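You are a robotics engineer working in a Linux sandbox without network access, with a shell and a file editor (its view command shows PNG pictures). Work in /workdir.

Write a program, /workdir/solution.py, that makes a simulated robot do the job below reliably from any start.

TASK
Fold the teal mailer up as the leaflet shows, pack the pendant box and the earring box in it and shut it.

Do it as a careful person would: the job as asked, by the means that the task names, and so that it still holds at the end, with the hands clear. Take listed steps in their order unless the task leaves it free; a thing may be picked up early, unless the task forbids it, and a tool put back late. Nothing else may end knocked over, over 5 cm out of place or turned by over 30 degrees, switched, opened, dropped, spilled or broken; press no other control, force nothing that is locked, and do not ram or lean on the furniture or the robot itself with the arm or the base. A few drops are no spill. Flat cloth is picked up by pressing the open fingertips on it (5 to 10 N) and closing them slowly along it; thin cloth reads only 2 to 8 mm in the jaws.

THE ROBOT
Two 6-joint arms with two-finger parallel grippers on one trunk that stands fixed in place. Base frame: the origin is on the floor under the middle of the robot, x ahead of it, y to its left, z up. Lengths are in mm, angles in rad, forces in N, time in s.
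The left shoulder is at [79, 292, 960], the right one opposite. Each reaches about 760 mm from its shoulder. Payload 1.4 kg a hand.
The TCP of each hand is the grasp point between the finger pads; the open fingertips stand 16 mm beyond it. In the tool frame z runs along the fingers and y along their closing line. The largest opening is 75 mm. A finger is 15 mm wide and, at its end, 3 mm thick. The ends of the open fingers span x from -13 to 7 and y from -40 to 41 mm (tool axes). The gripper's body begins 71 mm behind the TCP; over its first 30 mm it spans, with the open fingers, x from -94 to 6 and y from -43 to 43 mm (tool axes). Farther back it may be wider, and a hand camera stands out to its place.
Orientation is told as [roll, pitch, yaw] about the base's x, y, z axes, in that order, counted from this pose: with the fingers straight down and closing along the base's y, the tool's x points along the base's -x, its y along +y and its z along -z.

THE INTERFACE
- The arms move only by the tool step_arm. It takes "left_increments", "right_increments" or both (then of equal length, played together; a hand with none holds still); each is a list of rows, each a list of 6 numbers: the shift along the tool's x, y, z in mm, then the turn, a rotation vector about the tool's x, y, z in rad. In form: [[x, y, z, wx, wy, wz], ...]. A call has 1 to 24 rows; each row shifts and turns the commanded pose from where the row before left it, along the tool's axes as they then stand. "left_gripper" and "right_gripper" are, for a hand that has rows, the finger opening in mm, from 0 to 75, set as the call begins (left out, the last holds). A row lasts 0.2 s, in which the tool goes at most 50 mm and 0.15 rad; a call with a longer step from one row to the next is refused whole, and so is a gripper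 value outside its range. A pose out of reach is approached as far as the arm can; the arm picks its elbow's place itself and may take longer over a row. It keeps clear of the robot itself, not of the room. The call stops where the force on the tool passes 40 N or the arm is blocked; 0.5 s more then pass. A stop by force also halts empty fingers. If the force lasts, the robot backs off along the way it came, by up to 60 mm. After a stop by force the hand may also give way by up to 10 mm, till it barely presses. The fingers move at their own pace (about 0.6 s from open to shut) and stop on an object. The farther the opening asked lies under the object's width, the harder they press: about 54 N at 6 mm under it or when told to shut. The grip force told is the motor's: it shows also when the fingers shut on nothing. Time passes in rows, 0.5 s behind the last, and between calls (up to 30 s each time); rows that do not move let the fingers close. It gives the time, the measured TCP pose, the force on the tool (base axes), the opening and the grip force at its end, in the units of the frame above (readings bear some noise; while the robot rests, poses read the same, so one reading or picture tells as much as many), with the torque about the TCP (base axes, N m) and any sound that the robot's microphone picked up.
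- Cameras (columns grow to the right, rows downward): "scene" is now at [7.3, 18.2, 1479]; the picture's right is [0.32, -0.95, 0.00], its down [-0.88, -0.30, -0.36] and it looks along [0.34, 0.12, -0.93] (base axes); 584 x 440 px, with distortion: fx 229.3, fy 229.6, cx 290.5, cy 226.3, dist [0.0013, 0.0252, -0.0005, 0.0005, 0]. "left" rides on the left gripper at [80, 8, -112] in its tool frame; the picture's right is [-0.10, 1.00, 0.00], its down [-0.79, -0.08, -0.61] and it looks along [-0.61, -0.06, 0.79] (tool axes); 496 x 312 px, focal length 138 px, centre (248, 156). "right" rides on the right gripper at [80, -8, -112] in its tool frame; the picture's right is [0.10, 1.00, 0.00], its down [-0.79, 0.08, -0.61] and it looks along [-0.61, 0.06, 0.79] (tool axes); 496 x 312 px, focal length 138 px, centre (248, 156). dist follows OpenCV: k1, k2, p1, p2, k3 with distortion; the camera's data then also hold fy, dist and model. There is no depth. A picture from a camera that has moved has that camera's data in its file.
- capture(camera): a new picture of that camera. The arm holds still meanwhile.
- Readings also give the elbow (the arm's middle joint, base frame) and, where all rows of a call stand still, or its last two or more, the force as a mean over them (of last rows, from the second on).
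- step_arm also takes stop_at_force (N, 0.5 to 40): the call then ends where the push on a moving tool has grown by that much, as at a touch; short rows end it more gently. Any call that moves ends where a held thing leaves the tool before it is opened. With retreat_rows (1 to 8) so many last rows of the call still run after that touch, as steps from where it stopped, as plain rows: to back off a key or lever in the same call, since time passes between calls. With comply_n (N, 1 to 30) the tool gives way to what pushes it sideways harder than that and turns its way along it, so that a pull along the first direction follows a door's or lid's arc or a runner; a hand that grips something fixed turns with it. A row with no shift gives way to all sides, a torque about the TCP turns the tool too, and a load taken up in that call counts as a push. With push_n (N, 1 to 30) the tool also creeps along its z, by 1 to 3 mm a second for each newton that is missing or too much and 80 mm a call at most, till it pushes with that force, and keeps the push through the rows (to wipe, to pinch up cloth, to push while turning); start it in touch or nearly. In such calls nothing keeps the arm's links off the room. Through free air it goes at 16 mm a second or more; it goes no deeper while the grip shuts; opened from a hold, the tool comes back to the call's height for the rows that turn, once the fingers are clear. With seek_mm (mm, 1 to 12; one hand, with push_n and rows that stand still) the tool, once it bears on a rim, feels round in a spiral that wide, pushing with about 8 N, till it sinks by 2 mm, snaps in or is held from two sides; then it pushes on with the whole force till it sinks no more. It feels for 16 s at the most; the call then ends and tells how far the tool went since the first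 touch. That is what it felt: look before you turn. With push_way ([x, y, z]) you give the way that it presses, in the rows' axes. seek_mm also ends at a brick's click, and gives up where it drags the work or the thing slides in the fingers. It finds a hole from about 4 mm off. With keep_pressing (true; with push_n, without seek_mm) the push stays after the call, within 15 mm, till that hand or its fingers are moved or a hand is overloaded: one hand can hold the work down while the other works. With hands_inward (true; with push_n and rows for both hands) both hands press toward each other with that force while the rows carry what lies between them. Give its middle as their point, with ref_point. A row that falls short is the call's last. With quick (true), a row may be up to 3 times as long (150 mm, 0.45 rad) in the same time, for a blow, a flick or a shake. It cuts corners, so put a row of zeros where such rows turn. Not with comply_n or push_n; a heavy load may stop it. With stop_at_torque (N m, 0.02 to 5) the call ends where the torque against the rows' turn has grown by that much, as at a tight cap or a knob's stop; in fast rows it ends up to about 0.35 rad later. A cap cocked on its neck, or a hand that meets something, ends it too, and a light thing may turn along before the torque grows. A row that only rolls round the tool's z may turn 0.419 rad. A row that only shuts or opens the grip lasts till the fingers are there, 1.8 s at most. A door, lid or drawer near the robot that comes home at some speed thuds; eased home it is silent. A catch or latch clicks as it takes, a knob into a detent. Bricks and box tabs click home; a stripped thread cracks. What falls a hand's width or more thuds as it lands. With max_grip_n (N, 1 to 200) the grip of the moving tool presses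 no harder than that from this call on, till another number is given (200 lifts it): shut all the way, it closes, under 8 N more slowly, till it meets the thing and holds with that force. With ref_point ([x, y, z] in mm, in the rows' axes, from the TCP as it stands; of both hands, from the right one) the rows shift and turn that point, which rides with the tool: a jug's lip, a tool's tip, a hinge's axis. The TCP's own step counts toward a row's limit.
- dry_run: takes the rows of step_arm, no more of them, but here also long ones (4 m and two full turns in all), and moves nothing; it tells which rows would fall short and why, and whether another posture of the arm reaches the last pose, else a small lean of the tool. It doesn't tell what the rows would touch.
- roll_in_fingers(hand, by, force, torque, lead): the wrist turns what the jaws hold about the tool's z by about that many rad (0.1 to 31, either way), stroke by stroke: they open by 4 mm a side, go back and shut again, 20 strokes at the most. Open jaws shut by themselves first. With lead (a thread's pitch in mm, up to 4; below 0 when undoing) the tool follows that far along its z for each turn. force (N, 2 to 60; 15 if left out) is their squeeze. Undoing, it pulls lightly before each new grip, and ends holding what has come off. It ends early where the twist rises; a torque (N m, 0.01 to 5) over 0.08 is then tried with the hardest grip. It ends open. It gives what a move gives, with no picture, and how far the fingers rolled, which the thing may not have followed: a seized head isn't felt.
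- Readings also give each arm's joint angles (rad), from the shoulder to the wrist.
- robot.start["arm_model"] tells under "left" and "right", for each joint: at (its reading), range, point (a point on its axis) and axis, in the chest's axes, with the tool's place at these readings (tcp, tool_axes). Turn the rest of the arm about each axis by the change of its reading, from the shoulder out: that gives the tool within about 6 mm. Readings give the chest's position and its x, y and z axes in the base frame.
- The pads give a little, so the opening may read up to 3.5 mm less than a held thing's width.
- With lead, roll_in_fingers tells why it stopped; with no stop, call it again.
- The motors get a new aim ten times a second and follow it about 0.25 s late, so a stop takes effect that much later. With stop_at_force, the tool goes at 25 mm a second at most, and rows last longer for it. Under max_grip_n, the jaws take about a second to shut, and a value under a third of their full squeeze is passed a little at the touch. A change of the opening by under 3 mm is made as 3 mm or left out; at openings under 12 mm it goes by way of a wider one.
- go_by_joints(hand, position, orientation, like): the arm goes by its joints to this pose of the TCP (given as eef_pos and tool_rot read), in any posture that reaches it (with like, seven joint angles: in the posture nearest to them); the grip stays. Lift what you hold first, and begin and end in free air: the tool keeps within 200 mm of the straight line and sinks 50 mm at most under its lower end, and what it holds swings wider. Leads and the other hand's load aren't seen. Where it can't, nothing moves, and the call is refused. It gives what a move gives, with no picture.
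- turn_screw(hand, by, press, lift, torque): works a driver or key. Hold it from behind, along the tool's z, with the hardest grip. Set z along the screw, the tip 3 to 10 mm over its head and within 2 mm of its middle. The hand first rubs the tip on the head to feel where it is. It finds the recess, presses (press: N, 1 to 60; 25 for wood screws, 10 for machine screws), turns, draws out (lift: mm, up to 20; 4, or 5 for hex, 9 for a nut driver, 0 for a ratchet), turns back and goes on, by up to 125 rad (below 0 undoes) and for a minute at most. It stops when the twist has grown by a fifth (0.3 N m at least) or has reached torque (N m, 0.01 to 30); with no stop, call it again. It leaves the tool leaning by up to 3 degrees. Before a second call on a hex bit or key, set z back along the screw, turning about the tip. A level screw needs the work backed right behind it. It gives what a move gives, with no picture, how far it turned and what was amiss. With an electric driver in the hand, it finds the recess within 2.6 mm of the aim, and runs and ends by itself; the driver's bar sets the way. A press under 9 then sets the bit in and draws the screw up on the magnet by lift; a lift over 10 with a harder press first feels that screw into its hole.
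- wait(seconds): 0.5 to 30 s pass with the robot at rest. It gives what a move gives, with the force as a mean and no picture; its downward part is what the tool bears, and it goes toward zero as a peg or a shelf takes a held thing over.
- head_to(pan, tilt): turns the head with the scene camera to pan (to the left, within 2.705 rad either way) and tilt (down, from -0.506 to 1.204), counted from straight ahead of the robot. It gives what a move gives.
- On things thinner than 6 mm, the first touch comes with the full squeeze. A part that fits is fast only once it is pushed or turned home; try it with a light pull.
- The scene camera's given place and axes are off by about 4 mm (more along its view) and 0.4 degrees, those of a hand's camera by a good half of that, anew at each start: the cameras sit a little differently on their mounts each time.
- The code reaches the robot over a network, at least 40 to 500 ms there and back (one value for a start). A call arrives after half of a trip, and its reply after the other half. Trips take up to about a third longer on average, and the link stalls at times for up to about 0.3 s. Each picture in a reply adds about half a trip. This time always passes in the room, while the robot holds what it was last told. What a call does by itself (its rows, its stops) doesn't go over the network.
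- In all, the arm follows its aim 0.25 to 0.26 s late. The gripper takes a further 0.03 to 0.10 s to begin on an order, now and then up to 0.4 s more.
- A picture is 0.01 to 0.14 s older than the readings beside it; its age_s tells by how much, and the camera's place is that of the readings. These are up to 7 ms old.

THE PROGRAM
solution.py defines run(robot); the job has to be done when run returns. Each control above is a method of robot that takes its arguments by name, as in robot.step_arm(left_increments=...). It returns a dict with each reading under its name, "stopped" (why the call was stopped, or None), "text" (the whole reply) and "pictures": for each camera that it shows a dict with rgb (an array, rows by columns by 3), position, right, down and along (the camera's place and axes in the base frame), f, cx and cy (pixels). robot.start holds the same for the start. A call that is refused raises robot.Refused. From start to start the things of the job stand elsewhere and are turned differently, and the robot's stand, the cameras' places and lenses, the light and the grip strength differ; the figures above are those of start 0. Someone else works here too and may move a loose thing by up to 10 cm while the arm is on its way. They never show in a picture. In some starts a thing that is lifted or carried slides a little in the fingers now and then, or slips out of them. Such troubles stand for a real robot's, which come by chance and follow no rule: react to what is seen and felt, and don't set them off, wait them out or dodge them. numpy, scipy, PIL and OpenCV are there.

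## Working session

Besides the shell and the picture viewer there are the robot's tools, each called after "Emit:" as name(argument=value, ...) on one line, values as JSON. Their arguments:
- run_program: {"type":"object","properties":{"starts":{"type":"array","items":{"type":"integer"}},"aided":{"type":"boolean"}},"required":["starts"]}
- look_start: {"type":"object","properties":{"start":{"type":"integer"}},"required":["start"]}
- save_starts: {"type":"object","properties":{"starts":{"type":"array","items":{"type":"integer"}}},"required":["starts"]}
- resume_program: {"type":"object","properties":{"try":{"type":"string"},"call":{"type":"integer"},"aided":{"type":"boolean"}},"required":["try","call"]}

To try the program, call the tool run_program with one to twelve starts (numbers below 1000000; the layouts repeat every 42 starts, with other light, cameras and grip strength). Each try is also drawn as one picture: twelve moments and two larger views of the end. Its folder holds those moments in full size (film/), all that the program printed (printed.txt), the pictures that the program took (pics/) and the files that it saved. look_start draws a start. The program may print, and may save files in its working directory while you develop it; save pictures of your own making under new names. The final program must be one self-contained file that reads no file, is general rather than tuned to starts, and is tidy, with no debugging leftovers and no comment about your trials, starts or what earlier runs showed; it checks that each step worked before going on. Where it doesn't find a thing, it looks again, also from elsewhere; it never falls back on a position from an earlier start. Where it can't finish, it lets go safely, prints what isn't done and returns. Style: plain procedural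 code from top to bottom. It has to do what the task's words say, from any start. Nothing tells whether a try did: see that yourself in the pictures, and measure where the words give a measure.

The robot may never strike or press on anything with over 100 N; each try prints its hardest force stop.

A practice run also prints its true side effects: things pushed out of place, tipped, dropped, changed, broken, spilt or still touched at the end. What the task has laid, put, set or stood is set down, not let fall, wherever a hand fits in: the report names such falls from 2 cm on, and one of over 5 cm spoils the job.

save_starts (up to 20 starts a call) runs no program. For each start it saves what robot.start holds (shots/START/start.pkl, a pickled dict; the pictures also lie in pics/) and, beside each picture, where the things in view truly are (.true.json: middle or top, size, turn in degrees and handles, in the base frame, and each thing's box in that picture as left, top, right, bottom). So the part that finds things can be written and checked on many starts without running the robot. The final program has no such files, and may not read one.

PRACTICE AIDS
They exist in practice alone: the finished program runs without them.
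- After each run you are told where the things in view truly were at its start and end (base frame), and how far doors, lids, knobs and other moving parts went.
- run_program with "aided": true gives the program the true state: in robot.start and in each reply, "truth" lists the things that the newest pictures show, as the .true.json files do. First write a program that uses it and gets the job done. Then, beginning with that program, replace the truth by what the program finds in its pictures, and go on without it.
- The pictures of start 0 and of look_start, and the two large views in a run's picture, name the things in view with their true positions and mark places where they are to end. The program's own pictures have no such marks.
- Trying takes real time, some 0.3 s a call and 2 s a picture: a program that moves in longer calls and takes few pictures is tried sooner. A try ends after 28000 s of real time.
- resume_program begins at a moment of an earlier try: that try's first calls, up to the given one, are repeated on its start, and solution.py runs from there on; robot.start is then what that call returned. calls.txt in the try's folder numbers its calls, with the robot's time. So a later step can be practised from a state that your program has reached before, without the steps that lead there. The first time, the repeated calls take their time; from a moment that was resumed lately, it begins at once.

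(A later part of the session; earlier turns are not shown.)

```bash
cd /workdir; cat kin.py model.py motion.py
```

```text
import numpy as np
import cv2
from scipy.spatial.transform import Rotation

HANDS = ('left', 'right')
TABLE = 740.0
S = {}


# ---------------------------------------------------------------- geometry

def turn(axis, degrees):
    """Rotation about a coordinate axis as 4x4; degrees may be an array."""
    a = np.radians(np.asarray(degrees, float))
    i, j = (axis + 1) % 3, (axis + 2) % 3
    T = np.zeros(a.shape + (4, 4)) + np.eye(4)
    T[..., i, i] = T[..., j, j] = np.cos(a)
    T[..., j, i] = np.sin(a)
    T[..., i, j] = -np.sin(a)
    return T


def shift(x, y=0.0, z=0.0):
    x, y, z = np.broadcast_arrays(x, y, z)
    T = np.zeros(x.shape + (4, 4)) + np.eye(4)
    T[..., 0, 3], T[..., 1, 3], T[..., 2, 3] = x, y, z
    return T


def pose(R, p):
    R, p = np.asarray(R, float), np.asarray(p, float)
    T = np.zeros(np.broadcast_shapes(R.shape[:-2], p.shape[:-1]) + (4, 4)) + np.eye(4)
    T[..., :3, :3] = R[..., :3, :3]
    T[..., :3, 3] = p
    return T


def inv(T):
    R = np.swapaxes(T[..., :3, :3], -1, -2)
    return pose(R, -(R @ T[..., :3, 3:])[..., 0])


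def apply(T, points):
    points = np.asarray(points, float)
    if points.ndim == 1:
        return T[..., :3, :3] @ points + T[..., :3, 3]
    return points @ np.swapaxes(T[..., :3, :3], -1, -2) + T[..., None, :3, 3]


def twist(v):
    """Pose from a shift (mm) and a rotation vector (rad)."""
    return pose(cv2.Rodrigues(np.array(v[3:6], float))[0], v[:3])


def untwist(T):
    return np.r_[T[:3, 3], Rotation.from_matrix(T[:3, :3]).as_rotvec()]


def unit(v):
    v = np.asarray(v, float)
    return v / (np.linalg.norm(v, axis=-1, keepdims=True) + 1e-12)


# ---------------------------------------------------------------- arms

DOWN = np.diag([-1.0, 1, -1, 1])
SIDE = {'left': 1, 'right': -1}
LOW = np.array([-148, -88, 2, -88, -88, -118.0])
HIGH = np.array([148, 118, 175, 88, 88, 118.0])
TOOL = shift(44, 0, 166.3)


def links(hand, q):
    """Frames of the six links for joint angles in degrees; the last one is the TCP."""
    T = shift(60, 300 * SIDE[hand], 960) @ turn(2, q[..., 0])
    frames = [T]
    for k, offset, axis in ((1, (20, 0, 0), 1), (2, (0, 0, 264), 1), (3, (-60, 0, 245), 1), (4, (0, 0, 74), 0)):
        T = T @ shift(*offset) @ turn(axis, q[..., k])
        frames.append(T)
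    return np.stack(frames + [T @ turn(2, q[..., 5]) @ TOOL], -3)


def forward(hand, q):
    return links(hand, q)[..., 5, :, :]


def inverse(hand, T):
    """Joint angles for TCP poses; a pose out of reach gives a stretched elbow beyond its limit."""
    wrist = (T @ inv(TOOL))[..., :3, 3] - [60, 300 * SIDE[hand], 960]
    q0 = np.arctan2(wrist[..., 1], wrist[..., 0])
    R = turn(2, -np.degrees(q0)) @ T
    pitch = np.arctan2(R[..., 0, 2], R[..., 2, 2]) % (2 * np.pi)
    r = np.hypot(wrist[..., 0], wrist[..., 1]) - 20 - 74 * np.sin(pitch)
    z = wrist[..., 2] - 74 * np.cos(pitch)
    fore = np.hypot(60, 245)
    bend = np.arccos(np.clip((r * r + z * z - 264 ** 2 - fore ** 2) / (2 * 264 * fore), -1, 1))
    q1 = np.arctan2(r, z) - np.arctan2(fore * np.sin(bend), 264 + fore * np.cos(bend))
    q2 = np.where(bend > 0.1, bend + np.arctan2(60, 245), -1.0)
    q4 = -np.arcsin(np.clip(R[..., 1, 2], -1, 1))
    return np.degrees(np.stack([q0, q1, q2, pitch - q1 - q2, q4, np.arctan2(R[..., 1, 0], R[..., 1, 1])], -1))


def jacobian(hand, q, point):
    """Motion (mm per rad of each joint) of a point that rides with the hand: (..., 6, 3)."""
    F = links(hand, q)
    axes = np.stack([F[..., k, :3, a] for k, a in enumerate((2, 1, 1, 1, 0, 2))], -2)
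    return np.cross(axes, point[..., None, :] - F[..., :3, 3][..., [0, 1, 2, 3, 4, 4], :])


def reading(reply, hand):
    R = Rotation.from_euler('xyz', reply[hand + '_tool_rot']).as_matrix()
    return pose(R, reply[hand + '_eef_pos']) @ DOWN
from kin import *


# ---------------------------------------------------------------- the mailer
# Mailer frame: origin on the table under the middle of the base, x to the right, y toward the lid.

def blank():
    """Each panel: parent, a point of its crease, its outward direction and its outline, all as it lies flat."""
    def both(half):
        return half + [(-x, y) for x, y in half[::-1]]

    panels = {
        'base': (None, (0, 0), 0, both([(93.3, -51.5), (93.3, 51.5)])),
        'front wall': ('base', (0, -51.5), -90, both([(90, -114), (90, -51.5)])),
        'back wall': ('base', (0, 51.5), 90, both([(90, 51.5), (90, 114.4)])),
        'lid': ('back wall', (0, 114.4), 90, both([(82, 114.4), (82, 214)])),
        'tuck flap': ('lid', (0, 214), 90, both([(77, 214), (77, 252), (72, 265), (59, 270)]))}
    ear = [(90, 54), (137, 54), (137, 97.5), (112, 112), (90, 112)]
    for side, s in (('left ', -1), ('right ', 1)):
        for name, parent, point, outline in (
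                ('front ear', 'front wall', (90, -83), [(x, -y) for x, y in ear[::-1]]),
                ('back ear', 'back wall', (90, 83), ear),
                ('outer wall', 'base', (93.3, 0), [(93.3, -52), (156.3, -52), (156.3, 52), (93.3, 52)]),
                ('wall top', side + 'outer wall', (156.3, 0), [(156.3, -48.5), (163.3, -48.5), (163.3, 48.5), (156.3, 48.5)]),
                ('inner wall', side + 'wall top', (163.3, 0), [(163.3, -48.5), (224, -45.5), (224, 45.5), (163.3, 48.5)]),
                ('lid wing', 'lid', (82, 165), [(82, 115.5), (100, 122), (120, 138), (136, 159), (136, 186), (82, 205)])):
            panels[side + name] = (parent, (s * point[0], point[1]), 90 - 90 * s, [(s * x, y) for x, y in outline[::s]])
    return panels


BLANK = blank()
NAMES = list(BLANK)
INDEX = {name: i for i, name in enumerate(NAMES)}
PARENT = [INDEX.get(BLANK[name][0], -1) for name in NAMES]
FLAT = np.array([shift(*BLANK[name][1]) @ turn(2, BLANK[name][2]) for name in NAMES])
OUTLINE = [apply(inv(FLAT[i]), [(x, y, 0) for x, y in BLANK[name][3]])[:, :2] for i, name in enumerate(NAMES)]
CARD = 1.5


def borders(outline):
    """The lines round a convex outline as (nx, ny, c), positive outside, padded to eight."""
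    d = unit(np.roll(outline, -1, 0) - outline)
    n = np.c_[d[:, 1], -d[:, 0]]
    return np.resize(np.c_[n, -(n * outline).sum(1)], (8, 3))


BORDER = np.array([borders(outline) for outline in OUTLINE])

# The estimate: the mailer's x, y and yaw, its creases, and for each arm the joints' offsets, a shift and the camera's seat.
ARM = {'left': 19, 'right': 34}


def angle(name):
    return S['x'][2 + INDEX[name]]


def folded(**changes):
    return shape({name.replace('_', ' '): value for name, value in changes.items()})


def shape(changes=None):
    """The mailer's pose and creases as estimated, with some creases set to other angles."""
    x = S['x'][:19].copy()
    for name, value in (changes or {}).items():
        x[2 + INDEX[name]] = value
    return x


def mailer(x=None):
    x = S['x'] if x is None else x
    return shift(x[..., 0], x[..., 1], TABLE) @ turn(2, x[..., 2])


def panels(x):
    """Frames of all panels: x outward from the crease, y along it, z the way it folds."""
    x = np.asarray(x)
    frames = [mailer(x) @ shift(0, 0, CARD)]
    for i in range(1, len(NAMES)):
        frames.append(frames[PARENT[i]] @ inv(FLAT[PARENT[i]]) @ FLAT[i] @ turn(1, -x[..., 2 + i]))
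    return np.stack(frames, -3)


def panel(name, x=None):
    return panels(shape() if x is None else x)[..., INDEX[name], :, :]


def card_distance(frames, points):
    """Distance of points (..., K, n, 3) from each panel of the K shapes: (..., K, panel, n)."""
    local = apply(inv(frames).astype(np.float32), points[..., None, :, :]).astype(np.float32)
    outside = (local[..., :2] @ np.swapaxes(BORDER[..., :2], 1, 2).astype(np.float32) + BORDER[:, None, :, 2].astype(np.float32)).max(-1)
    return np.hypot(np.maximum(outside, 0), local[..., 2]) - CARD


# ---------------------------------------------------------------- shapes of the robot
# Hand poses below are those of the fingertips' end, with the tool's axes.

TIP = 16.0
ARM_BALLS = np.array([
    [1, 0, 0, 264, 50], [2, 0, 0, 60, 40], [2, -18, 0, 118, 36], [2, -40, 0, 182, 38], [2, -60, 0, 245, 42],
    [2, -60, 16, 250, 42], [2, -60, -16, 250, 42], [3, 0, 0, 74, 34], [3, -38, 0, 74, 40], [3, 20, 0, 74, 40],
    [3, -35, 0, 35, 38], [4, 0, 0, 0, 34], [4, 0, 0, 35, 32]])


def hand_balls(opening):
    """Balls (x, y, z, radius) that fill the hand."""
    balls = []
    for h, width, count in ((1.5, 12, 3), (7, 17, 3), (13, 22, 3), (20, 28, 3), (28, 34, 3), (38, 41, 3), (50, 50, 3), (62, 60, 3), (74, 80, 4)):
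        r = 1.25 + 0.115 * h
        for x in np.linspace(6 - r, 6 - width + r, count):
            balls += [(x, s * (opening / 2 + r), -h, r) for s in (-1, 1)]
    balls += [(x, y, -98, 15) for x in (-8, -32, -56, -80) for y in (-29, 0, 29)]
    return np.array(balls + [(-44, 0, -130, 32), (10, 0, -135, 12), (45, 0, -138, 12), (92, 0, -132, 24)])


def calibrated(hand, q):
    """True link frames for joint readings q."""
    c = S['x'][ARM[hand]:]
    return shift(*c[6:9]) @ links(hand, q + c[:6])


def tip_pose(hand, q):
    return calibrated(hand, q)[..., 5, :, :] @ shift(0, 0, TIP)


def joints_for(hand, T):
    c = S['x'][ARM[hand]:]
    return inverse(hand, shift(*-c[6:9]) @ T @ shift(0, 0, -TIP)) - c[:6]


def body(hand, q, opening, frames=calibrated):
    """Centres (..., n, 3) and radii of the balls of arm and hand, and how far each lies behind the fingertips."""
    F = frames(hand, q)
    G = F[..., ARM_BALLS[:, 0], :, :]
    arm = (G[..., :3, :3] @ ARM_BALLS[:, 1:4, None])[..., 0] + G[..., :3, 3]
    balls = hand_balls(opening)
    centres = np.concatenate([arm, apply(F[..., 5, :, :] @ shift(0, 0, TIP), balls[:, :3])], -2)
    return centres, np.r_[ARM_BALLS[:, 4], balls[:, 3]], np.r_[np.full(len(ARM_BALLS), 200), -balls[:, 2]]


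def room(hand, q, opening, shapes=None, touching=False):
    """Least free room (mm) along joint paths (..., K, 6); the fingertips may be nearer to things when touching."""
    centres, radii, behind = body(hand, q, opening)
    slack = np.maximum(0, 16 - 0.3 * behind) * touching - radii
    free = centres[..., 2] - TABLE + slack
    frames = panels(np.atleast_2d(shape() if shapes is None else shapes))
    free = np.minimum(free, card_distance(frames, centres).min(-2) + slack)
    for frame, half in S['things'].values():
        d = np.abs(apply(inv(frame), centres.reshape(-1, 3))) - half
        d = np.linalg.norm(np.maximum(d, 0), axis=1) + np.minimum(d.max(1), 0)
        free = np.minimum(free, d.reshape(free.shape) + slack)
    plate = np.hypot(np.maximum(centres[..., 0] - 172, 0), np.maximum(np.abs(centres[..., 2] - 865) - 42, 0))
    free = np.minimum(free, np.where(np.arange(len(radii)) > 3, plate - radii, 99))
    limits = 2.5 * np.minimum(q - LOW, HIGH - q).min(-1)
    return np.minimum(free.min(-1), limits).min(-1)


def arm_gap(hand, q, other_q):
    """Free room between the two arms, less a margin for the robot's own guard."""
    a, ra, ha = body(hand, q, S['opening'][hand], links)
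    b, rb, _ = body(other(hand), other_q, S['opening'][other(hand)], links)
    keep = (ha > 70) | (np.arange(len(ha)) % 5 == 0)
    a, b = a[..., keep, :], b[..., keep, :]
    d = (a * a).sum(-1)[..., :, None] + (b * b).sum(-1)[..., None, :] - 2 * a @ np.swapaxes(b, -1, -2)
    return (np.sqrt(np.maximum(d, 0)) - ra[keep, None] - rb[keep]).min((-1, -2)) - 25


def other(hand):
    return 'left' if hand == 'right' else 'right'
from model import *


# ---------------------------------------------------------------- moving

STIFFNESS = np.array([400, 400, 400, 10, 10, 10.0])
RANDOM = np.random.default_rng(0)


class Trouble(Exception):
    """A step that could not be done."""


def note(reply):
    S['reply'] = reply
    S['q'] = {hand: inverse(hand, reading(reply, hand)) for hand in HANDS}
    return reply


def where(hand):
    return tip_pose(hand, S['q'][hand])


def sag(hand, q, force):
    """How far the soft joints have to be aimed past q for the fingertips to press with this force."""
    J = jacobian(hand, q, apply(forward(hand, q), S['bear'] + [0, 0, TIP]))
    return np.degrees(J @ np.asarray(force, float) / 1000 / STIFFNESS)


def drive(paths, speed=40, rest=0, grip=None, **options):
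    """Play joint paths, one for each hand in paths, at so many mm a row."""
    paths = {hand: np.vstack([S['aim'][hand], path]) for hand, path in paths.items()}
    count = max(len(path) for path in paths.values())
    paths = {hand: path[np.minimum(np.arange(count), len(path) - 1)] for hand, path in paths.items()}
    fine = np.linspace(0, count - 1, 12 * (count - 1) + 1)
    need = np.zeros(len(fine) - 1)

    def at(path, t):
        return np.stack([np.interp(t, np.arange(count), path[:, j]) for j in range(6)], 1)

    for hand, path in paths.items():
        q = at(path, fine)
        T = forward(hand, q)
        step = inv(T[:-1]) @ T[1:]
        spin = Rotation.from_matrix(step[:, :3, :3]).magnitude()
        need = np.max([need, np.linalg.norm(step[:, :3, 3], axis=1) / speed, spin / min(0.14, speed / 90),
                       np.abs(np.diff(q, axis=0)).max(1) / 10], 0)
    clock = np.r_[0, np.cumsum(need + 1e-6)]
    t = np.interp(np.linspace(0, clock[-1], int(clock[-1]) + 2), clock, fine)
    t = np.r_[t, [count - 1] * rest]
    aims = {hand: at(path, t) for hand, path in paths.items()}
    for hand in paths if grip is not None else ():
        options[hand + '_gripper'] = S['opening'][hand] = float(grip)
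    for first in range(0, len(t) - 1, 24):
        for hand, q in aims.items():
            T = forward(hand, q[first:first + 25])
            options[hand + '_increments'] = [untwist(step).tolist() for step in inv(T[:-1]) @ T[1:]]
            S['aim'][hand] = q[first:first + 25][-1]
        reply = note(S['robot'].step_arm(**options))
        if reply['stopped'] or 'out of reach' in reply['text']:
            for hand in paths:
                S['aim'][hand] = S['q'][hand]
            print('stopped:', reply['stopped'], [l for l in reply['text'].split('\n') if 'reach' in l])
            if 'passed its limit' in (reply['stopped'] or ''):
                for hand in paths:
                    S['goal'][hand] = where(hand), np.zeros(3)
                raise Trouble('a hand met something')
            return False
    return True


def between(A, B, count):
    spin = untwist(inv(A) @ B)[3:]
    return np.array([pose(A @ twist([0, 0, 0, *spin * t]), A[:3, 3] + t * (B - A)[:3, 3]) for t in np.linspace(0, 1, count + 1)[1:]])


def aim_along(hand, poses, forces=None):
    """Joint aims that take the fingertips straight through these poses, pressing with these forces."""
    poses = np.reshape(poses, (-1, 4, 4))
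    forces = np.broadcast_to(np.zeros(3) if forces is None else forces, (len(poses), 3))
    last, last_force = S['goal'][hand]
    path = []
    for T, force in zip(poses, forces):
        for k, P in enumerate(between(last, T, 4)):
            q = joints_for(hand, P)
            path.append(np.clip(q + sag(hand, q, last_force + (force - last_force) * (k + 1) / 4), LOW + 1, HIGH - 1))
        last, last_force = T, force
    S['goal'][hand] = last, last_force


def move(hand, poses, forces=None, **options):
    done = drive({hand: aim_along(hand, poses, forces)}, **options)
    if not done:
        S['goal'][hand] = where(hand), np.zeros(3)
    return done


def settle(hand, goal, within=1.0, tries=3, **options):
    """Go to a pose in free air and take out what the joints' friction leaves."""
    aim = goal
    for _ in range(tries + 1):
        move(hand, aim, speed=20, **options)
        miss = (goal - where(hand))[:3, 3]
        if np.linalg.norm(miss) < within:
            break
        aim = shift(*np.clip(0.8 * miss, -6, 6)) @ aim


def route(hand, goal, opening):
    """A joint path to goal that keeps clear of everything, by up to two random by-points."""
    start = joints_for(hand, S['goal'][hand][0])

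    def free(q):
        return np.minimum(room(hand, q[..., None, :], opening), arm_gap(hand, q, S['q'][other(hand)]))

    ends = free(np.array([start, goal]))
    if ends[1] < -8:
        raise Trouble('no room for the %s hand at its goal' % hand)
    ways = [[start, goal]]
    raised = [joints_for(hand, shift(0, 0, up) @ tip_pose(hand, q)) for q in (start, goal) for up in (50, 120)]
    ways += [[start, raised[i], raised[2 + j], goal] for i in (0, 1) for j in (0, 1)] + [[start, q, goal] for q in raised]
    for spread in (10, 20, 35, 50):
        for _ in range(60):
            centres = [start + (goal - start) * t for t in sorted(RANDOM.uniform(-0.1, 1.1, RANDOM.integers(1, 3)))]
            noise = spread * RANDOM.normal(0, [0.6, 0.5, 0.5, 1, 1, 0.7], (2, 6))
            ways.append([start] + [c + [0, -spread / 2, 0, 0, 0, 0] + noise[0] + 0.5 * k * noise[1] for k, c in enumerate(centres)] + [goal])
        ways.sort(key=lambda way: np.abs(np.diff(way, axis=0)).max(1).sum())
        for way in ways:
            if free(np.array(way)).min() < min(ends.min(), 18) - 2:
                continue
            path = np.vstack([np.linspace(a, b, int(np.abs(b - a).max() / 2.5) + 3)[1:] for a, b in zip(way, way[1:])])
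            tips = tip_pose(hand, np.vstack([start, path, goal]))[:, :3, 3]
            gone = np.cumsum(np.linalg.norm(np.diff(tips, axis=0), axis=1))
            need = np.minimum(np.minimum(ends[0] - 2 + 0.15 * gone, ends[1] - 2 + 0.15 * (gone[-1] - gone)), 18)[:-1]
            if (free(path[::4]) > need[::4]).all() and (free(path) > need).all():
                return path
        ways = []
    raise Trouble('no free way for the %s hand' % hand)


def travel(hand, goal, opening=None):
    opening = S['opening'][hand] if opening is None else opening
    path = route(hand, joints_for(hand, goal), opening)
    S['goal'][hand] = goal, np.zeros(3)
    if not drive({hand: path}, speed=45, grip=opening):
        S['goal'][hand] = where(hand), np.zeros(3)
        raise Trouble('the %s hand was stopped on its way' % hand)


def stance(yaw, toward=0.0, lean=0.0):
    """A hand pointing down, its back toward yaw, its wrist leaning by lean toward that direction."""
    return turn(2, toward) @ turn(1, lean) @ turn(2, np.subtract(yaw, toward)) @ DOWN


def stances(count, lean=60):
    return stance(RANDOM.uniform(-180, 180, count), RANDOM.uniform(-180, 180, count), lean * np.sqrt(RANDOM.uniform(0, 1, count)))


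def rate(hand, paths, opening, shapes=None, cost=0.0, keep=700):
    """The better ones of the candidate paths (N, K, 4, 4): their numbers, joint paths and marks, best first."""
    q = joints_for(hand, paths)
    cost = np.zeros(len(q)) + cost
    inside = np.minimum(q - LOW, HIGH - q).min((1, 2))
    good = np.flatnonzero((inside > 2) & (np.abs(np.diff(q, axis=1)).max((1, 2), initial=0) < 70))
    good = good[np.argsort(cost[good] - np.minimum(2.5 * inside[good], 14), kind='stable')][:keep]
    if not len(good):
        return good, q[good], np.zeros(0)
    free = np.concatenate([room(hand, q[part], opening, shapes, True) for part in np.array_split(good, len(good) // 40 + 1)])
    mark = np.minimum(free, 14) + 0.03 * np.minimum(inside[good], 25) - cost[good] + 2 * np.minimum(free - 5, 0)
    order = np.argsort(-mark)
    return good[order], q[good[order]], mark[order]
```

```bash
cd /workdir; cat ops.py dev.py x1.py; cat mk.sh; cat fake.py
```

```text
from motion import *


# ---------------------------------------------------------------- working the card

FINGERTIP = np.array([(x, y, 0) for x in (-6, 6) for y in (-2.6, 2.6)])
TORQUE = 0.62  # N mm to fold a millimetre of crease


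def lead(R, direction):
    """How far the fingertips stand out from their middle in this direction."""
    return (FINGERTIP @ np.swapaxes(R[..., :3, :3], -1, -2) * np.asarray(direction)[..., None, :]).sum(-1).max(-1)


def crease_torque(name):
    outline = OUTLINE[INDEX[name]]
    return TORQUE * np.ptp(outline[np.abs(outline[:, 0]) < 1, 1])


def sweep(name, first, last, count=7, changes=None):
    return np.array([shape({**(changes or {}), name: a}) for a in np.linspace(first, last, count)])


def carried(R, frames, share):
    """Stances (N) that turn along with a panel (K frames) by a share of its turn: (N, K)."""
    spin = Rotation.from_matrix(frames[1:, :3, :3] @ np.swapaxes(frames[:-1, :3, :3], 1, 2)).as_rotvec()
    spin = np.cumsum(np.vstack([np.zeros(3), spin]), 0)
    turns = Rotation.from_rotvec((share[:, None, None] * spin).reshape(-1, 3)).as_matrix()
    return pose(turns.reshape(len(R), -1, 3, 3) @ R[:, None, :3, :3], np.zeros(3))


def home(hand):
    return pose(stance(-35 * SIDE[hand]), [300, 320 * SIDE[hand], 970])


def let_go(hand):
    """Take a holding hand off the card."""
    if S['holder'] == hand:
        S['holder'] = None
        move(hand, S['goal'][hand][0], speed=20)
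        move(hand, shift(0, 0, 12) @ where(hand) @ shift(0, 0, -25), speed=25)


def park(hand):
    let_go(hand)
    if np.linalg.norm((S['goal'][hand][0] - home(hand))[:3, 3]) > 5:
        travel(hand, home(hand))


def on_base(R, spots):
    M = mailer()
    contact = pose(R, apply(M, np.c_[spots, 2 * CARD + lead(R, [0, 0, -1])]))
    return np.stack([shift(0, 0, 12) @ contact @ shift(0, 0, -25), contact], 1)


def press(hand, contact, force):
    settle(hand, shift(0, 0, 6) @ contact, within=2.5, tries=1)
    move(hand, [contact, contact], [[0, 0, -3], [0, 0, -force]], speed=8)
    S['holder'], S['press'] = hand, force
    snap(hand, 'pressed')
    debug('press', described(where(hand)), S['reply'][hand + '_force'], S['q'][hand] - S['aim'][hand])


def spread(marks, count=90):
    """The best candidates and a sample of those that are nearly as good."""
    fair = max((marks > marks[0] - 9).sum(), min(count, len(marks)))
    return np.unique(np.round((fair - 1) * np.linspace(0, 1, count) ** 1.7).astype(int))


def team(hand, paths, shapes, cost, spots, spot_cost=None, opening=0, force=14):
    """Choose one of the paths and a place for the other hand to hold the base down; set both hands ready."""
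    holder = other(hand)
    numbers, q, marks = rate(hand, paths, opening, shapes, cost)
    if not len(numbers):
        raise Trouble('the %s hand cannot reach the place' % hand)
    some = spread(marks)
    numbers, q, marks = numbers[some], q[some], marks[some]
    places = RANDOM.uniform(*spots, (1500, 2))
    holds = on_base(stances(1500, 55), places)
    price = np.zeros(len(holds))
    if S['holder'] == holder:
        here = apply(inv(mailer()), where(holder)[:3, 3])[:2]
        if (here > np.array(spots[0]) - 5).all() and (here < np.array(spots[1]) + 5).all():
            holds[0], places[0], price[0] = where(holder), here, -4
    price += 0 if spot_cost is None else spot_cost(places)
    price += 3 * (1 + holds[:, 1, 2, 2])
    ends = [0, len(shapes) // 2, -1]
    kept, hold_q, hold_marks = rate(holder, holds[:, [0, 1, 1, 1]], 0, shapes[[0] + ends], price, 500)
    some = spread(hold_marks)
    kept, hold_q, hold_marks = kept[some], hold_q[some, 1], hold_marks[some]
    before, S['opening'] = S['opening'], {hand: opening, holder: 0}
    aimed = hold_q + sag(holder, hold_q, [0, 0, -force])
    gaps = np.array([np.minimum(arm_gap(hand, path[None, [1, len(path) // 2, -1]], hold_q[:, None]).min(1), arm_gap(hand, path[-1], aimed)) for path in q])
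    S['opening'] = before
    total = marks[:, None] + hold_marks + 0.5 * np.minimum(gaps, 25) + 3 * np.minimum(gaps - 8, 0)
    i, j = np.unravel_index(total.argmax(), total.shape)
    debug('team', hand, 'marks %.1f %.1f gap %.0f' % (marks[i], hold_marks[j], gaps[i, j]), 'stay' if price[kept[j]] < 0 and kept[j] == 0 else places[kept[j]], described(paths[numbers[i], 0]), described(paths[numbers[i], -1]), described(holds[kept[j], 1]))
    if S['holder'] != holder or kept[j] != 0:
        let_go(S['holder'])  if S['holder'] else None
        if arm_gap(holder, hold_q[j], S['q'][hand]) < 40:
            park(hand)
        travel(holder, holds[kept[j], 0], 0)
        press(holder, holds[kept[j], 1], force)
    elif force != S['press']:
        S['press'] = force
        move(holder, S['goal'][holder][0], [0, 0, -force])
    travel(hand, paths[numbers[i], 0], opening)
    return numbers[i]


def lever(hand, grip=10, weight=25):
    """Lift the flat front wall with one hand: one fingertip pins the base down inside the crease,
    the other grips the wall's edge, and the hand rolls over the first."""
    name, count, span = 'front wall', 900, 74
    for to in range(75, 40, -5):
        shapes = sweep(name, angle(name), to, 9)
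        line = apply(inv(mailer()) @ panel(name, shapes), [62.5, 0, -CARD]) - [0, span - 114, 2 * CARD]
        roll = np.degrees(np.arctan2(line[:, 2], -line[:, 1]))
        way, pitch = RANDOM.choice([-1, 1], count), RANDOM.uniform(-1, 1, (2, count)) * [[4], [30]]
        along = RANDOM.choice([-1, 1], count) * RANDOM.uniform(24, 76, count)
        pitches = pitch[0, :, None] + (pitch[1] - pitch[0])[:, None] * np.linspace(0, 1, 9) ** 2
        R = turn(2, -90) @ turn(1, -roll) @ turn(0, pitches) @ stance(90 * way)[:, None]
        arc = mailer() @ shift(along[:, None], span - 114, 2 * CARD + 6 * np.abs(np.sin(np.radians(pitches)))) @ pose(R, line / 2)
        outer = shift(0, -way * span / 2, 0)
        touch = arc[:, 0] @ outer @ turn(0, -4 * way) @ inv(outer)
        landing = shift(*(-7 * mailer()[:3, 1])) @ touch
        paths = np.concatenate([(shift(0, 0, 25) @ landing)[:, None], landing[:, None], arc], 1)
        numbers, q, marks = rate(hand, paths, 75, shapes[[0, 0, *range(9)]], 0.2 * np.abs(pitch[0]) + 0.1 * np.abs(pitch[1]), 100)
        if len(numbers) and marks[0] > 4:
            break
    else:
        raise Trouble('the %s hand cannot reach the %s' % (hand, name))
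    best = numbers[0]
    arc, landing, touch = arc[best], landing[best], touch[best]
    debug('lever', hand, to, 'mark', marks[0], described(arc[0]), described(landing), described(arc[-1]))
    clear_of(hand, q[0])
    travel(hand, paths[best, 0], 75)
    settle(hand, shift(0, 0, 7) @ landing, within=2, tries=1)
    S['bear'] = outer[best, :3, 3]
    inward = mailer()[:3, 1]
    move(hand, [landing, landing, shift(*(4 * inward)) @ touch], [[0, 0, 0], [0, 0, -5], inward * 3 - [0, 0, 4]], speed=5)
    off = (where(hand) - touch)[:3, 3]
    debug('touch', off, described(where(hand)), S['reply'][hand + '_force'])
    snap(hand, 'landed')
    arc = shift(*(off * [1, 1, 0] - 2 * inward)) @ arc
    S['bear'] = -0.2 * outer[best, :3, 3]
    move(hand, arc[0], [0, 0, -weight], speed=6)
    move(hand, arc[0], [0, 0, -weight], grip=59, max_grip_n=grip)
    debug('gripped', S['reply'][hand + '_width'], S['reply'][hand + '_grasp_force'], described(where(hand)), S['reply'][hand + '_force'])
    S['bear'] = -outer[best, :3, 3]
    move(hand, arc[1:], [0, 0, -weight], speed=9)
    debug('rolled', S['reply'][hand + '_width'], described(where(hand)), described(arc[-1]), S['reply'][hand + '_force'])
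    peek(hand, name)
    note(S['robot'].wait(seconds=15))
    debug('held', S['reply'][hand + '_width'])
    peek(hand, name)
    S['bear'] = np.zeros(3)
    here = shift(0, 0, 3) @ arc[-1]
    move(hand, [here, shift(0, 0, 20) @ here @ shift(0, 0, -30)], grip=75, max_grip_n=200, speed=12)
    S['x'][2 + INDEX[name]] = to - 26


def touching_paths(name, shapes, spots, R, share, way):
    """Paths that lead the shut fingers against a panel's face while it turns; way is +1 for the outer face."""
    frames = panel(name, shapes)
    local = inv(frames) @ pose(carried(R, frames, share), apply(frames, np.c_[spots, np.zeros(len(R))]).swapaxes(0, 1))
    balls = hand_balls(0)[:42]
    c = apply(local, balls[:, :3])
    outside = (c[..., :2] @ BORDER[INDEX[name], :, :2].T + BORDER[INDEX[name], :, 2]).max(-1)
    depth = way * c[..., 2] + CARD + np.sqrt(np.maximum(balls[:, 3] ** 2 - np.maximum(outside, 0) ** 2, 0))
    back = np.where(outside < balls[:, 3], depth, 0).max(-1)
    return frames @ shift(0, 0, -way * back) @ local, back


def push(hand, name, to, region, spots, changes=None, force=14):
    """Turn a raised panel to an angle with the shut fingers, touching it within region (least and most x, y)."""
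    count = 3000
    first = angle(name)
    way = np.sign(to - first)
    shapes = sweep(name, first, to, 7, changes)
    places = RANDOM.uniform(*region, (count, 2))
    share = RANDOM.uniform(0, 1, count) * RANDOM.integers(0, 2, count)
    arc, back = touching_paths(name, shapes, places, stances(count, 70), share, way)
    normals = way * panel(name, shapes)[:, :3, 2]
    near = shift(*(-9 * normals[0])) @ arc[:, 0]
    paths = np.concatenate([(near @ shift(0, 0, -30))[:, None], near[:, None], arc], 1)
    cost = 0.5 * np.maximum(back.max(1) - 7, 0) + share - 0.05 * places[:, 0]
    best = team(hand, paths, shapes[[0, 0, *range(7)]], cost, spots, force=force)
    settle(hand, near[best], within=2.5, tries=1)
    forces = normals * crease_torque(name) / places[best, 0] * np.minimum(1, np.abs(np.linspace(0, to - first, 7)) / 24)[:, None]
    move(hand, arc[best], forces, speed=12)
    debug('pushed', described(where(hand)), described(arc[best, -1]))
    S['x'][:19] = shapes[-1]
    peek(hand, name)
    rest = to - way * min(24, abs(to - first))
    steps = int(np.ceil(6 * min(1, 30 / abs(to - first))))
    retreat = shift(*(-9 * normals[-1 - steps])) @ arc[best, -1 - steps]
    move(hand, [*arc[best, ::-1][1:steps + 1], retreat, retreat @ shift(0, 0, -30)], speed=20)
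    S['x'][2 + INDEX[name]] = rest


def clear_of(hand, q):
    """Send the other hand home if it stands in the way of these joint angles."""
    if S['holder']:
        let_go(S['holder'])
    if arm_gap(hand, q, S['q'][other(hand)]).min() < 30:
        park(other(hand))


def drag(hand, by, weight=8):
    """Slide the flat blank over the table under the shut fingers."""
    holds = on_base(stances(300, 15), RANDOM.uniform(-20, 20, (300, 2)))
    paths = np.concatenate([holds, shift(*by) @ holds[:, 1:]], 1)
    numbers, q, marks = rate(hand, paths, 0, cost=30 * (1 + holds[:, 1, 2, 2]))
    above, first, last = paths[numbers[0]]
    clear_of(hand, q[0])
    travel(hand, above, 0)
    press(hand, first, weight)
    pull = np.r_[0.4 * weight * unit(by), -weight]
    move(hand, [first, last], pull, speed=10)
    debug('dragged', described(where(hand)), described(last), S['reply'][hand + '_force'])
    S['x'][:2] += by
    S['goal'][hand] = where(hand), pull
    let_go(hand)


def grasps(name, spots, tilt, way):
    """Hand poses in a panel's frame: the fingers lie on its faces and point to its crease, tilted within its plane."""
    return shift(spots[:, 0], spots[:, 1]) @ turn(2, tilt) @ turn(1, -90) @ turn(2, 90 * way)


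def pinch(hands, name, to, region, most_skew=25, tilts=30):
    """Take a raised panel by its faces so that it can be turned to an angle; the fingers may begin steeper than it."""
    count = 1500
    first = angle(name)
    reach = OUTLINE[INDEX[name]][:, 0].max()
    best = None
    for skew in np.arange(0, most_skew + 1, 8):
        spots, tilt = RANDOM.uniform(*region, (count, 2)), RANDOM.uniform(-tilts, tilts, count)
        if name == 'front wall':
            spots[:, 1] *= RANDOM.choice([-1, 1], count)
        held = grasps(name, spots, tilt, RANDOM.choice([-1, 1], count))
        shapes = sweep(name, first + skew, to, 6)
        frames = panel(name, shapes)
        arc = frames @ held[:, None]
        middle = [(reach + spots[:, 0].mean()) / 2, 0, 0]
        opening = 24 + 2 * (reach - middle[0]) * np.sin(np.radians(skew))
        start = shift(*(apply(panel(name), middle) - apply(frames[0], middle))) @ arc[:, 0]
        approach = np.stack([start @ shift(0, 0, -45), start @ shift(0, 0, -25), start, arc[:, 0]], 1)
        for hand in hands:
            numbers, q, marks = rate(hand, arc, 3, shapes, 0.05 * np.abs(tilt) + 0.15 * skew, 150)
            if len(numbers):
                some, near, more = rate(hand, approach[numbers, :3], opening, None, 14 - marks, 60)
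                if len(some) and (best is None or more[0] > best[0]):
                    best = more[0], hand, approach[numbers[some[0]]], opening, np.vstack([near[0], q[some[0]]]), skew
    if best is None or best[0] < -10:
        raise Trouble('no hand can take the ' + name)
    mark, hand, approach, opening, q, skew = best
    debug('pinch', hand, name, 'mark %.1f skew %d opening %.0f' % (mark, skew, opening), described(approach[2]))
    clear_of(hand, q)
    travel(hand, approach[0], opening)
    settle(hand, approach[1], within=2, tries=1)
    settle(hand, approach[2], within=2, tries=1)
    move(hand, approach[3], grip=0, max_grip_n=200, speed=6, rest=1)
    debug('pinched', S['reply'][hand + '_width'], S['reply'][hand + '_grasp_force'], described(where(hand)), S['reply'][hand + '_force'])
    S['opening'][hand] = 3
    S['x'][2 + INDEX[name]] += skew
    S['grasp'] = inv(panel(name)) @ approach[3]
    peek(hand, name)
    return hand


def bend(hand, name, to, weight=3):
    """Turn the pinched panel about its crease, which stays on the table."""
    arc = panel(name, sweep(name, angle(name), to, 6)) @ S['grasp']
    move(hand, arc[1:], [0, 0, -weight], speed=12)
    S['x'][2 + INDEX[name]] = to
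    for _ in range(3):
        miss = np.degrees(untwist(inv(arc[-1] @ inv(S['grasp'])) @ where(hand) @ inv(S['grasp']))[4])
        debug('bend', to, 'miss', miss, described(where(hand)), described(arc[-1]), S['reply'][hand + '_force'])
        break
    peek(hand, name)


def release(hand, opening=26):
    move(hand, S['goal'][hand][0], grip=opening, max_grip_n=200)
    move(hand, S['goal'][hand][0] @ shift(0, 0, -45), speed=25)
from ops import *
import sys, pickle, os, time
np.set_printoptions(precision=1, suppress=True, linewidth=200)
CAL = {15: {'left': ([-0.72, 0.49, -0.15, -6.33, -1.51, 1.38], [-14.91, 2.55, -0.59]), 'right': ([-0.46, 1.88, -1.9, 8.06, -1.18, 5.46], [15.06, -8.56, -3.76])}}
def debug(*a): print('%6.1f' % S['reply']['clock'], *a, *[l for l in S['reply']['text'].split('\n') if 'click' in l or 'sound' in l.lower() or 'thud' in l])
def described(T):
    T = inv(mailer()) @ T; u = -T[:3, 2]; lean = np.degrees(np.arccos(np.clip(u[2], -1, 1))); to = np.degrees(np.arctan2(u[1], u[0]))
    R = turn(2, to) @ turn(1, -lean) @ turn(2, -to) @ T
    return '(%.1f %.1f %.1f|y%.0f l%.0f>%.0f)' % (*T[:3, 3], np.degrees(np.arctan2(-R[1, 0], -R[0, 0])), lean, to)
def short(n): return ''.join(w[0] for w in n.split())
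def take_truth(truth, tag='', use=True):
    T = {t['name']: t for t in truth}
    m = T.get('teal mailer'); a = {n: T['teal mailer ' + n]['now'] for n in NAMES if 'teal mailer ' + n in T}
    debug('TRUTH', tag, m and (m['centre'], m['yaw'], m['tilt']), ' '.join('%s %.1f' % (short(n), v) for n, v in a.items() if abs(v) > .4), '?' + ','.join(short(n) for n in NAMES[1:] if n not in a))
    if not use or os.environ.get('FAKE') and tag: return
    for n, v in a.items(): S['x'][2 + INDEX[n]] = v
    if m:
        S['x'][:3] = *m['centre'][:2], m['yaw']
        F = panels(shape()); num = den = 0
        for n in a:
            if a[n] == a[n] and abs(F[INDEX[n], 2, 2] - 1) < .01:
                p = (apply(F[INDEX[n]], [*(OUTLINE[INDEX[n]].min(0) + OUTLINE[INDEX[n]].max(0)) / 2, 0]) - F[0, :3, 3])[:2]; t = np.array(T['teal mailer ' + n]['centre'][:2]) - F[0, :2, 3]
                num += p[0] * t[1] - p[1] * t[0]; den += p @ p
        if den > 3e4: S['x'][2] += np.clip(np.degrees(num / den), -.5, .5)
    for n, key in (('order board', 'board'), ('mailer leaflet', 'leaflet'), ('pendant box', 'pendant'), ('earring box', 'earring')):
        if n in T: S['things'][key] = shift(*T[n]['centre']) @ turn(2, T[n]['yaw']), np.array(T[n]['size']) / 2
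def snap(cam, tag):
    r = S['robot'].capture(camera=cam)
    S['log'].append(dict(tag=tag, cam=cam, pic=r['pictures'][cam], truth=r.get('truth'), q=dict(S['q']), aim=dict(S['aim']), x=S['x'].copy(), opening=dict(S['opening']), r={k: v for k, v in S['reply'].items() if k != 'pictures'}))
    return r['truth']
def peek(hand, name):
    t = snap(hand, 'peek')
    if not any(x['name'] == 'teal mailer ' + name for x in t): t = t + snap('scene', 'peek')
    take_truth(t, 'peek', False)
def look(*cams):
    if os.environ.get("FAKE"): return
    take_truth(sum([snap(c, 'look') for c in cams or ('scene',)], []), 'look')
def begin(robot, cal=15):
    if not os.environ.get('FAKE'): sys.stdout = open('out.txt', 'w', buffering=1)
    S.update(robot=robot, x=np.zeros(49), things={}, holder=None, press=0, bear=np.zeros(3), log=[])
    for h in HANDS:
        dq, t = CAL[cal][h]
        S['x'][ARM[h]:ARM[h] + 9] = *(np.degrees(dq) / 100 * ([-1, 1, 1, 1, -1, -1] if h == 'left' else 1)), *(np.array(t) + [0, 0, 3.7])
    note(robot.start if 'left_eef_pos' in robot.start else robot.wait(seconds=.5))
    S['aim'] = dict(S['q']); S['goal'] = {h: (where(h), np.zeros(3)) for h in HANDS}
    S['opening'] = {h: float(round(S['reply'][h + '_width'])) for h in HANDS}
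    take_truth(robot.start.get('truth') or [])
def checkpoint(name):
    "the state, to be pasted for resume_program"
    pickle.dump({k: v for k, v in S.items() if k not in ('robot', 'log', 'reply')}, open('state_%s.pkl' % name, 'wb'))
    debug('CHECKPOINT', name)
def run(robot):
    try: job(robot)
    except Exception:
        import traceback; traceback.print_exc(file=sys.stdout)
    if not os.environ.get('FAKE'): pickle.dump(S['log'], open('log.pkl', 'wb'))
from dev import *
def job(robot):
    begin(robot)
    drag('left', np.array([-80, 15.]))
    look('left', 'scene')
    lever('left')
    look('left', 'scene')
    if angle('front wall') < 20: return
    for a, hold, back in ((120, 0, 66), (120, 10, 72), (120, 20, 78), (120, 30, 85), (135, 0, 92)):
        hand = pinch(HANDS, 'front wall', a, ((34, 28), (42, 75)))
        bend(hand, 'front wall', a)
        if hold: note(robot.wait(seconds=hold))
        bend(hand, 'front wall', back, 1)
        release(hand)
        look(hand)
    note(robot.wait(seconds=30))
    look(hand)
#!/bin/bash
# usage: mk.sh files...   (concatenated into solution.py, local imports dropped)
cd /workdir; cat "$@" | grep -v '^from \(kin\|model\|motion\|ops\|dev\|vision\|steps\) import' > solution.py; python3 -m py_compile solution.py
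"ideal dummy robot: runs solution.py offline"
import sys,runpy,os,json,time
import util
from kin import *
class Fake:
    class Refused(Exception): pass
    def __init__(s,n):
        s.start=util.start(n);s.start['truth']=list(util.truth(n).values())
        s.T={h:reading(s.start,h) for h in HANDS};s.n=0;s.t=0;s.w={h:75 for h in HANDS}
    def reply(s):
        r=dict(stopped=None,text='',clock=s.t)
        for h in HANDS:
            T=s.T[h]
            G=s.G['S']
            if np.any(G['goal'][h][1]) if 'goal' in G else False: T=forward(h,s.G['joints_for'](h,G['goal'][h][0]))
            r[h+'_eef_pos']=T[:3,3]*1;r[h+'_tool_rot']=Rotation.from_matrix((T@DOWN)[:3,:3]).as_euler('xyz');r[h+'_force']=[0,0,0];r[h+'_width']=s.w[h];r[h+'_grasp_force']=0;r[h+'_ft_torque']=[0,0,0]
        return r
    def step_arm(s,**k):
        s.n+=1;s.t+=.7
        for i in range(max(len(k.get(h+'_increments',[])) for h in HANDS)):
            s.t+=.2
            for h in HANDS:
                if h+'_increments' in k:
                    r=k[h+'_increments'][i];s.T[h]=s.T[h]@twist(r);s.w[h]=k.get(h+'_gripper',s.w[h])
                    assert np.linalg.norm(r[:3])<50 and np.linalg.norm(r[3:])<.15,r
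        return s.reply()
    def wait(s,**k): return s.reply()
    def capture(s,camera): return dict(pictures=s.start['pictures'],truth=s.start['truth'])
f=Fake(int(sys.argv[1]));os.chdir('/workdir/tmp');os.environ['FAKE']='1'
f.G={};exec(compile(open('/workdir/solution.py').read(),'solution.py','exec'),f.G);t=time.time();f.G['run'](f);print('calls',f.n,'cpu',round(time.time()-t))
```

```bash
cd /workdir; ls runs/031_start15 runs/031_start15/pics | head -70; ls tmp pics shots/15 shots/15/* | head -120; cat util.py; cat fit0.py
```

```text
runs/031_start15:
calls.txt
film
film.png
log.pkl
out.txt
pics
printed.txt
solution.py

runs/031_start15/pics:
000_left.json
000_left.png
000_right.json
000_right.png
000_scene.json
000_scene.png
006_left.json
006_left.png
010_left.json
010_left.png
011_scene.json
011_scene.png
016_left.json
016_left.png
022_left.json
022_left.png
025_left.json
025_left.png
027_left.json
027_left.png
028_scene.json
028_scene.png
036_right.json
036_right.png
039_right.json
039_right.png
041_right.json
041_right.png
045_right.json
045_right.png
054_left.json
054_left.png
057_left.json
057_left.png
061_left.json
061_left.png
064_left.json
064_left.png
072_left.json
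072_left.png
075_left.json
075_left.png
079_left.json
079_left.png
082_left.json
082_left.png
090_left.json
090_left.png
092_left.json
092_left.png
096_left.json
096_left.png
099_left.json
099_left.png
shots/15/start.pkl

pics:

shots/15:
pics
start.pkl

shots/15/pics:
000_left.json
000_left.png
000_left.true.json
000_right.json
000_right.png
000_right.true.json
000_scene.json
000_scene.png
000_scene.true.json

tmp:
a.png
am.py
b.png
cal_007_start15.pkl
g.py
k1.py
lay.py
log.pkl
lv.py
m0.png
m1.png
m2.png
m3.png
m4.png
out.txt
state_a.pkl
state_b.pkl
top.py
tp.py
import json,pickle,cv2,numpy as np
def truth(s):
    T={}
    for c in ['scene','left','right']:
        for t in json.load(open(f'/workdir/shots/{s}/pics/000_{c}.true.json'))['things']: T[t['name']]=t
    return T
def start(s): return pickle.load(open(f'/workdir/shots/{s}/start.pkl','rb'))
def mpose(T):
    m=T['teal mailer']; c=np.array(m['centre'])
    if 'teal mailer tuck flap' in T:
        v=np.array(T['teal mailer tuck flap']['centre'])-c; a=np.arctan2(v[1],v[0])-np.pi/2
    else: a=np.radians(m['yaw'])
    return c,a
def Rz(a): return np.array([[np.cos(a),-np.sin(a),0],[np.sin(a),np.cos(a),0],[0,0,1]])
def proj(p,P):
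    d=np.asarray(P,float)-p['position']
    x=d@np.asarray(p['right']);y=d@np.asarray(p['down']);z=d@np.asarray(p['along'])
    x=x/z;y=y/z
    if 'dist' in p:
        k1,k2,p1,p2,k3=p['dist'][:5]; r=x*x+y*y; g=1+k1*r+k2*r*r+k3*r**3
        x,y=x*g+2*p1*x*y+p2*(r+2*x*x),y*g+p1*(r+2*y*y)+2*p2*x*y
    return np.stack([p['cx']+p['f']*x,p['cy']+p.get('fy',p['f'])*y],-1)
def rect(p,c,a,x0,x1,y0,y1,sc,z=742.5):
    X,Y=np.meshgrid(np.arange(x0,x1,1/sc),np.arange(y1,y0,-1/sc))
    P=np.stack([X,Y,X*0],-1)@Rz(a).T+[c[0],c[1],z]
    uv=proj(p,P).astype(np.float32)
    return cv2.remap(p['rgb'],uv[...,0],uv[...,1],cv2.INTER_CUBIC)
from lib import *
from util import proj
from scipy.optimize import least_squares
from scipy.ndimage import map_coordinates
half=[(0,-104),(7,-107),(10,-114),(90,-114),(90,-112),(112,-112),(137,-97.5),(137,-54),None,(137,-52),(156.3,-52),(156.3,-48.5),(224,-45.5),(224,-10),None,(224,10),(224,45.5),(156.3,48.5),(156.3,52),(137,52),None,(137,54),(137,97.5),(112,112),(92,112),None,(100,122),(120,138),(136,159),(136,186),(82,205),(82,214),None,(77,214),(77,252),(72,265),(59,270),(0,270)]
P=[];N=[]
for a,b in zip(half,half[1:]):
    if a is None or b is None: continue
    a=np.array(a,float);b=np.array(b,float);L=np.linalg.norm(b-a)
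    if L<8: continue
    n=int(L/4);d=(b-a)/L
    for t in np.linspace(2,L-2,n):
        p=a+d*t;P+=[[p[0],p[1],3],[-p[0],p[1],3]];N+=[[d[1],-d[0],0],[-d[1],-d[0],0]]
P=np.array(P);N=np.array(N)
def camT(p): return pose(Rot.from_matrix(np.stack([p['right'],p['down'],p['along']],1)).as_matrix(),p['position'])
def pr(p,C,X):
    d=app(inv(C),X);z=np.maximum(d[...,2:],1);return d[...,:2]/z*p['f']+[p['cx'],p['cy']]
def fit(p,C,off=0):
    im=cv2.GaussianBlur(p['rgb'].astype(np.float32),(0,0),.7)
    t=((im[...,1]+im[...,2])/2-im[...,0])/(im.sum(-1)+30)*3
    lum=im.mean(-1)
    for rng in (22,14,8,4,3,3):
        X=P.copy(); X[:,2]=np.where(((C[:3,3]-P)*N).sum(1)>0,.5,3)
        u=pr(p,C,X);u2=pr(p,C,X+np.cross([0,0,1],N));tn=u2-u;tn/=np.linalg.norm(tn,axis=1,keepdims=True)+1e-9
        n=np.stack([tn[:,1],-tn[:,0]],1);n*=np.sign(((pr(p,C,X+N)-u)*n).sum(1))[:,None]
        s=np.arange(-rng-3,rng+3.1,.5);Q=u[:,None]+s[None,:,None]*n[:,None]-off
        v=map_coordinates(t,[Q[...,1],Q[...,0]],order=1,cval=np.nan)
        l=map_coordinates(im[...,0],[Q[...,1],Q[...,0]],order=1,cval=np.nan)
        g=np.where((v[:,:-12]>.15)&(v[:,12:]<-.1),l[:,8:-4]-l[:,4:-8],0);g=np.nan_to_num(g)
        k=g.argmax(1);ok=(g.max(1)>10)&(app(inv(C),X)[:,2]>20)
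        w=np.clip(g-.6*g.max(1,keepdims=True),0,None)*(np.abs(np.arange(g.shape[1])-k[:,None])<5)
        d=(w*s[6:-6]).sum(1)/(w.sum(1)+1e-9)
        tgt=u+d[:,None]*n
        f=lambda x:((pr(p,C@pose(expm(x[:3]/200),x[3:]),X[ok])-tgt[ok])*n[ok]).sum(1)
        r=least_squares(lambda x:np.r_[f(x),x*.03],np.zeros(6),loss='cauchy',f_scale=max(.4,rng/6))
        C=C@pose(expm(r.x[:3]/200),r.x[3:])
    return C,ok.sum(),np.median(np.abs(f(r.x)))
if __name__=='__main__':
  import sys
  L=pickle.load(open(sys.argv[1]+'/log.pkl','rb'));out=[]
  for e in L:
    S['truth']={t['name']:t for t in e['truth']}
    if 'teal mailer' not in S['truth']: continue
    M=true_M();p=e['pic'];C0=inv(M)@camT(p);C,n,res=fit(p,C0)
    h=e['cam'];T0=inv(M)@read(h,e['r']);T=C@inv(C0)@T0
    print(h,n,round(res,2),M[:2,3],'dp',M[:3,:3]@(T[:3,3]-T0[:3,3]),'dR',np.degrees(M[:3,:3]@logm(T[:3,:3]@T0[:3,:3].T)),'tool',np.degrees(logm(T0[:3,:3].T@T[:3,:3])),np.degrees(np.array(e['r'][h+'_joint angles'])[J]).astype(int))
    out.append(dict(e,C=C,M=M,n=n,res=res))
  pickle.dump(out,open('tmp/cal_'+sys.argv[1].split('/')[-1]+'.pkl','wb'))
```

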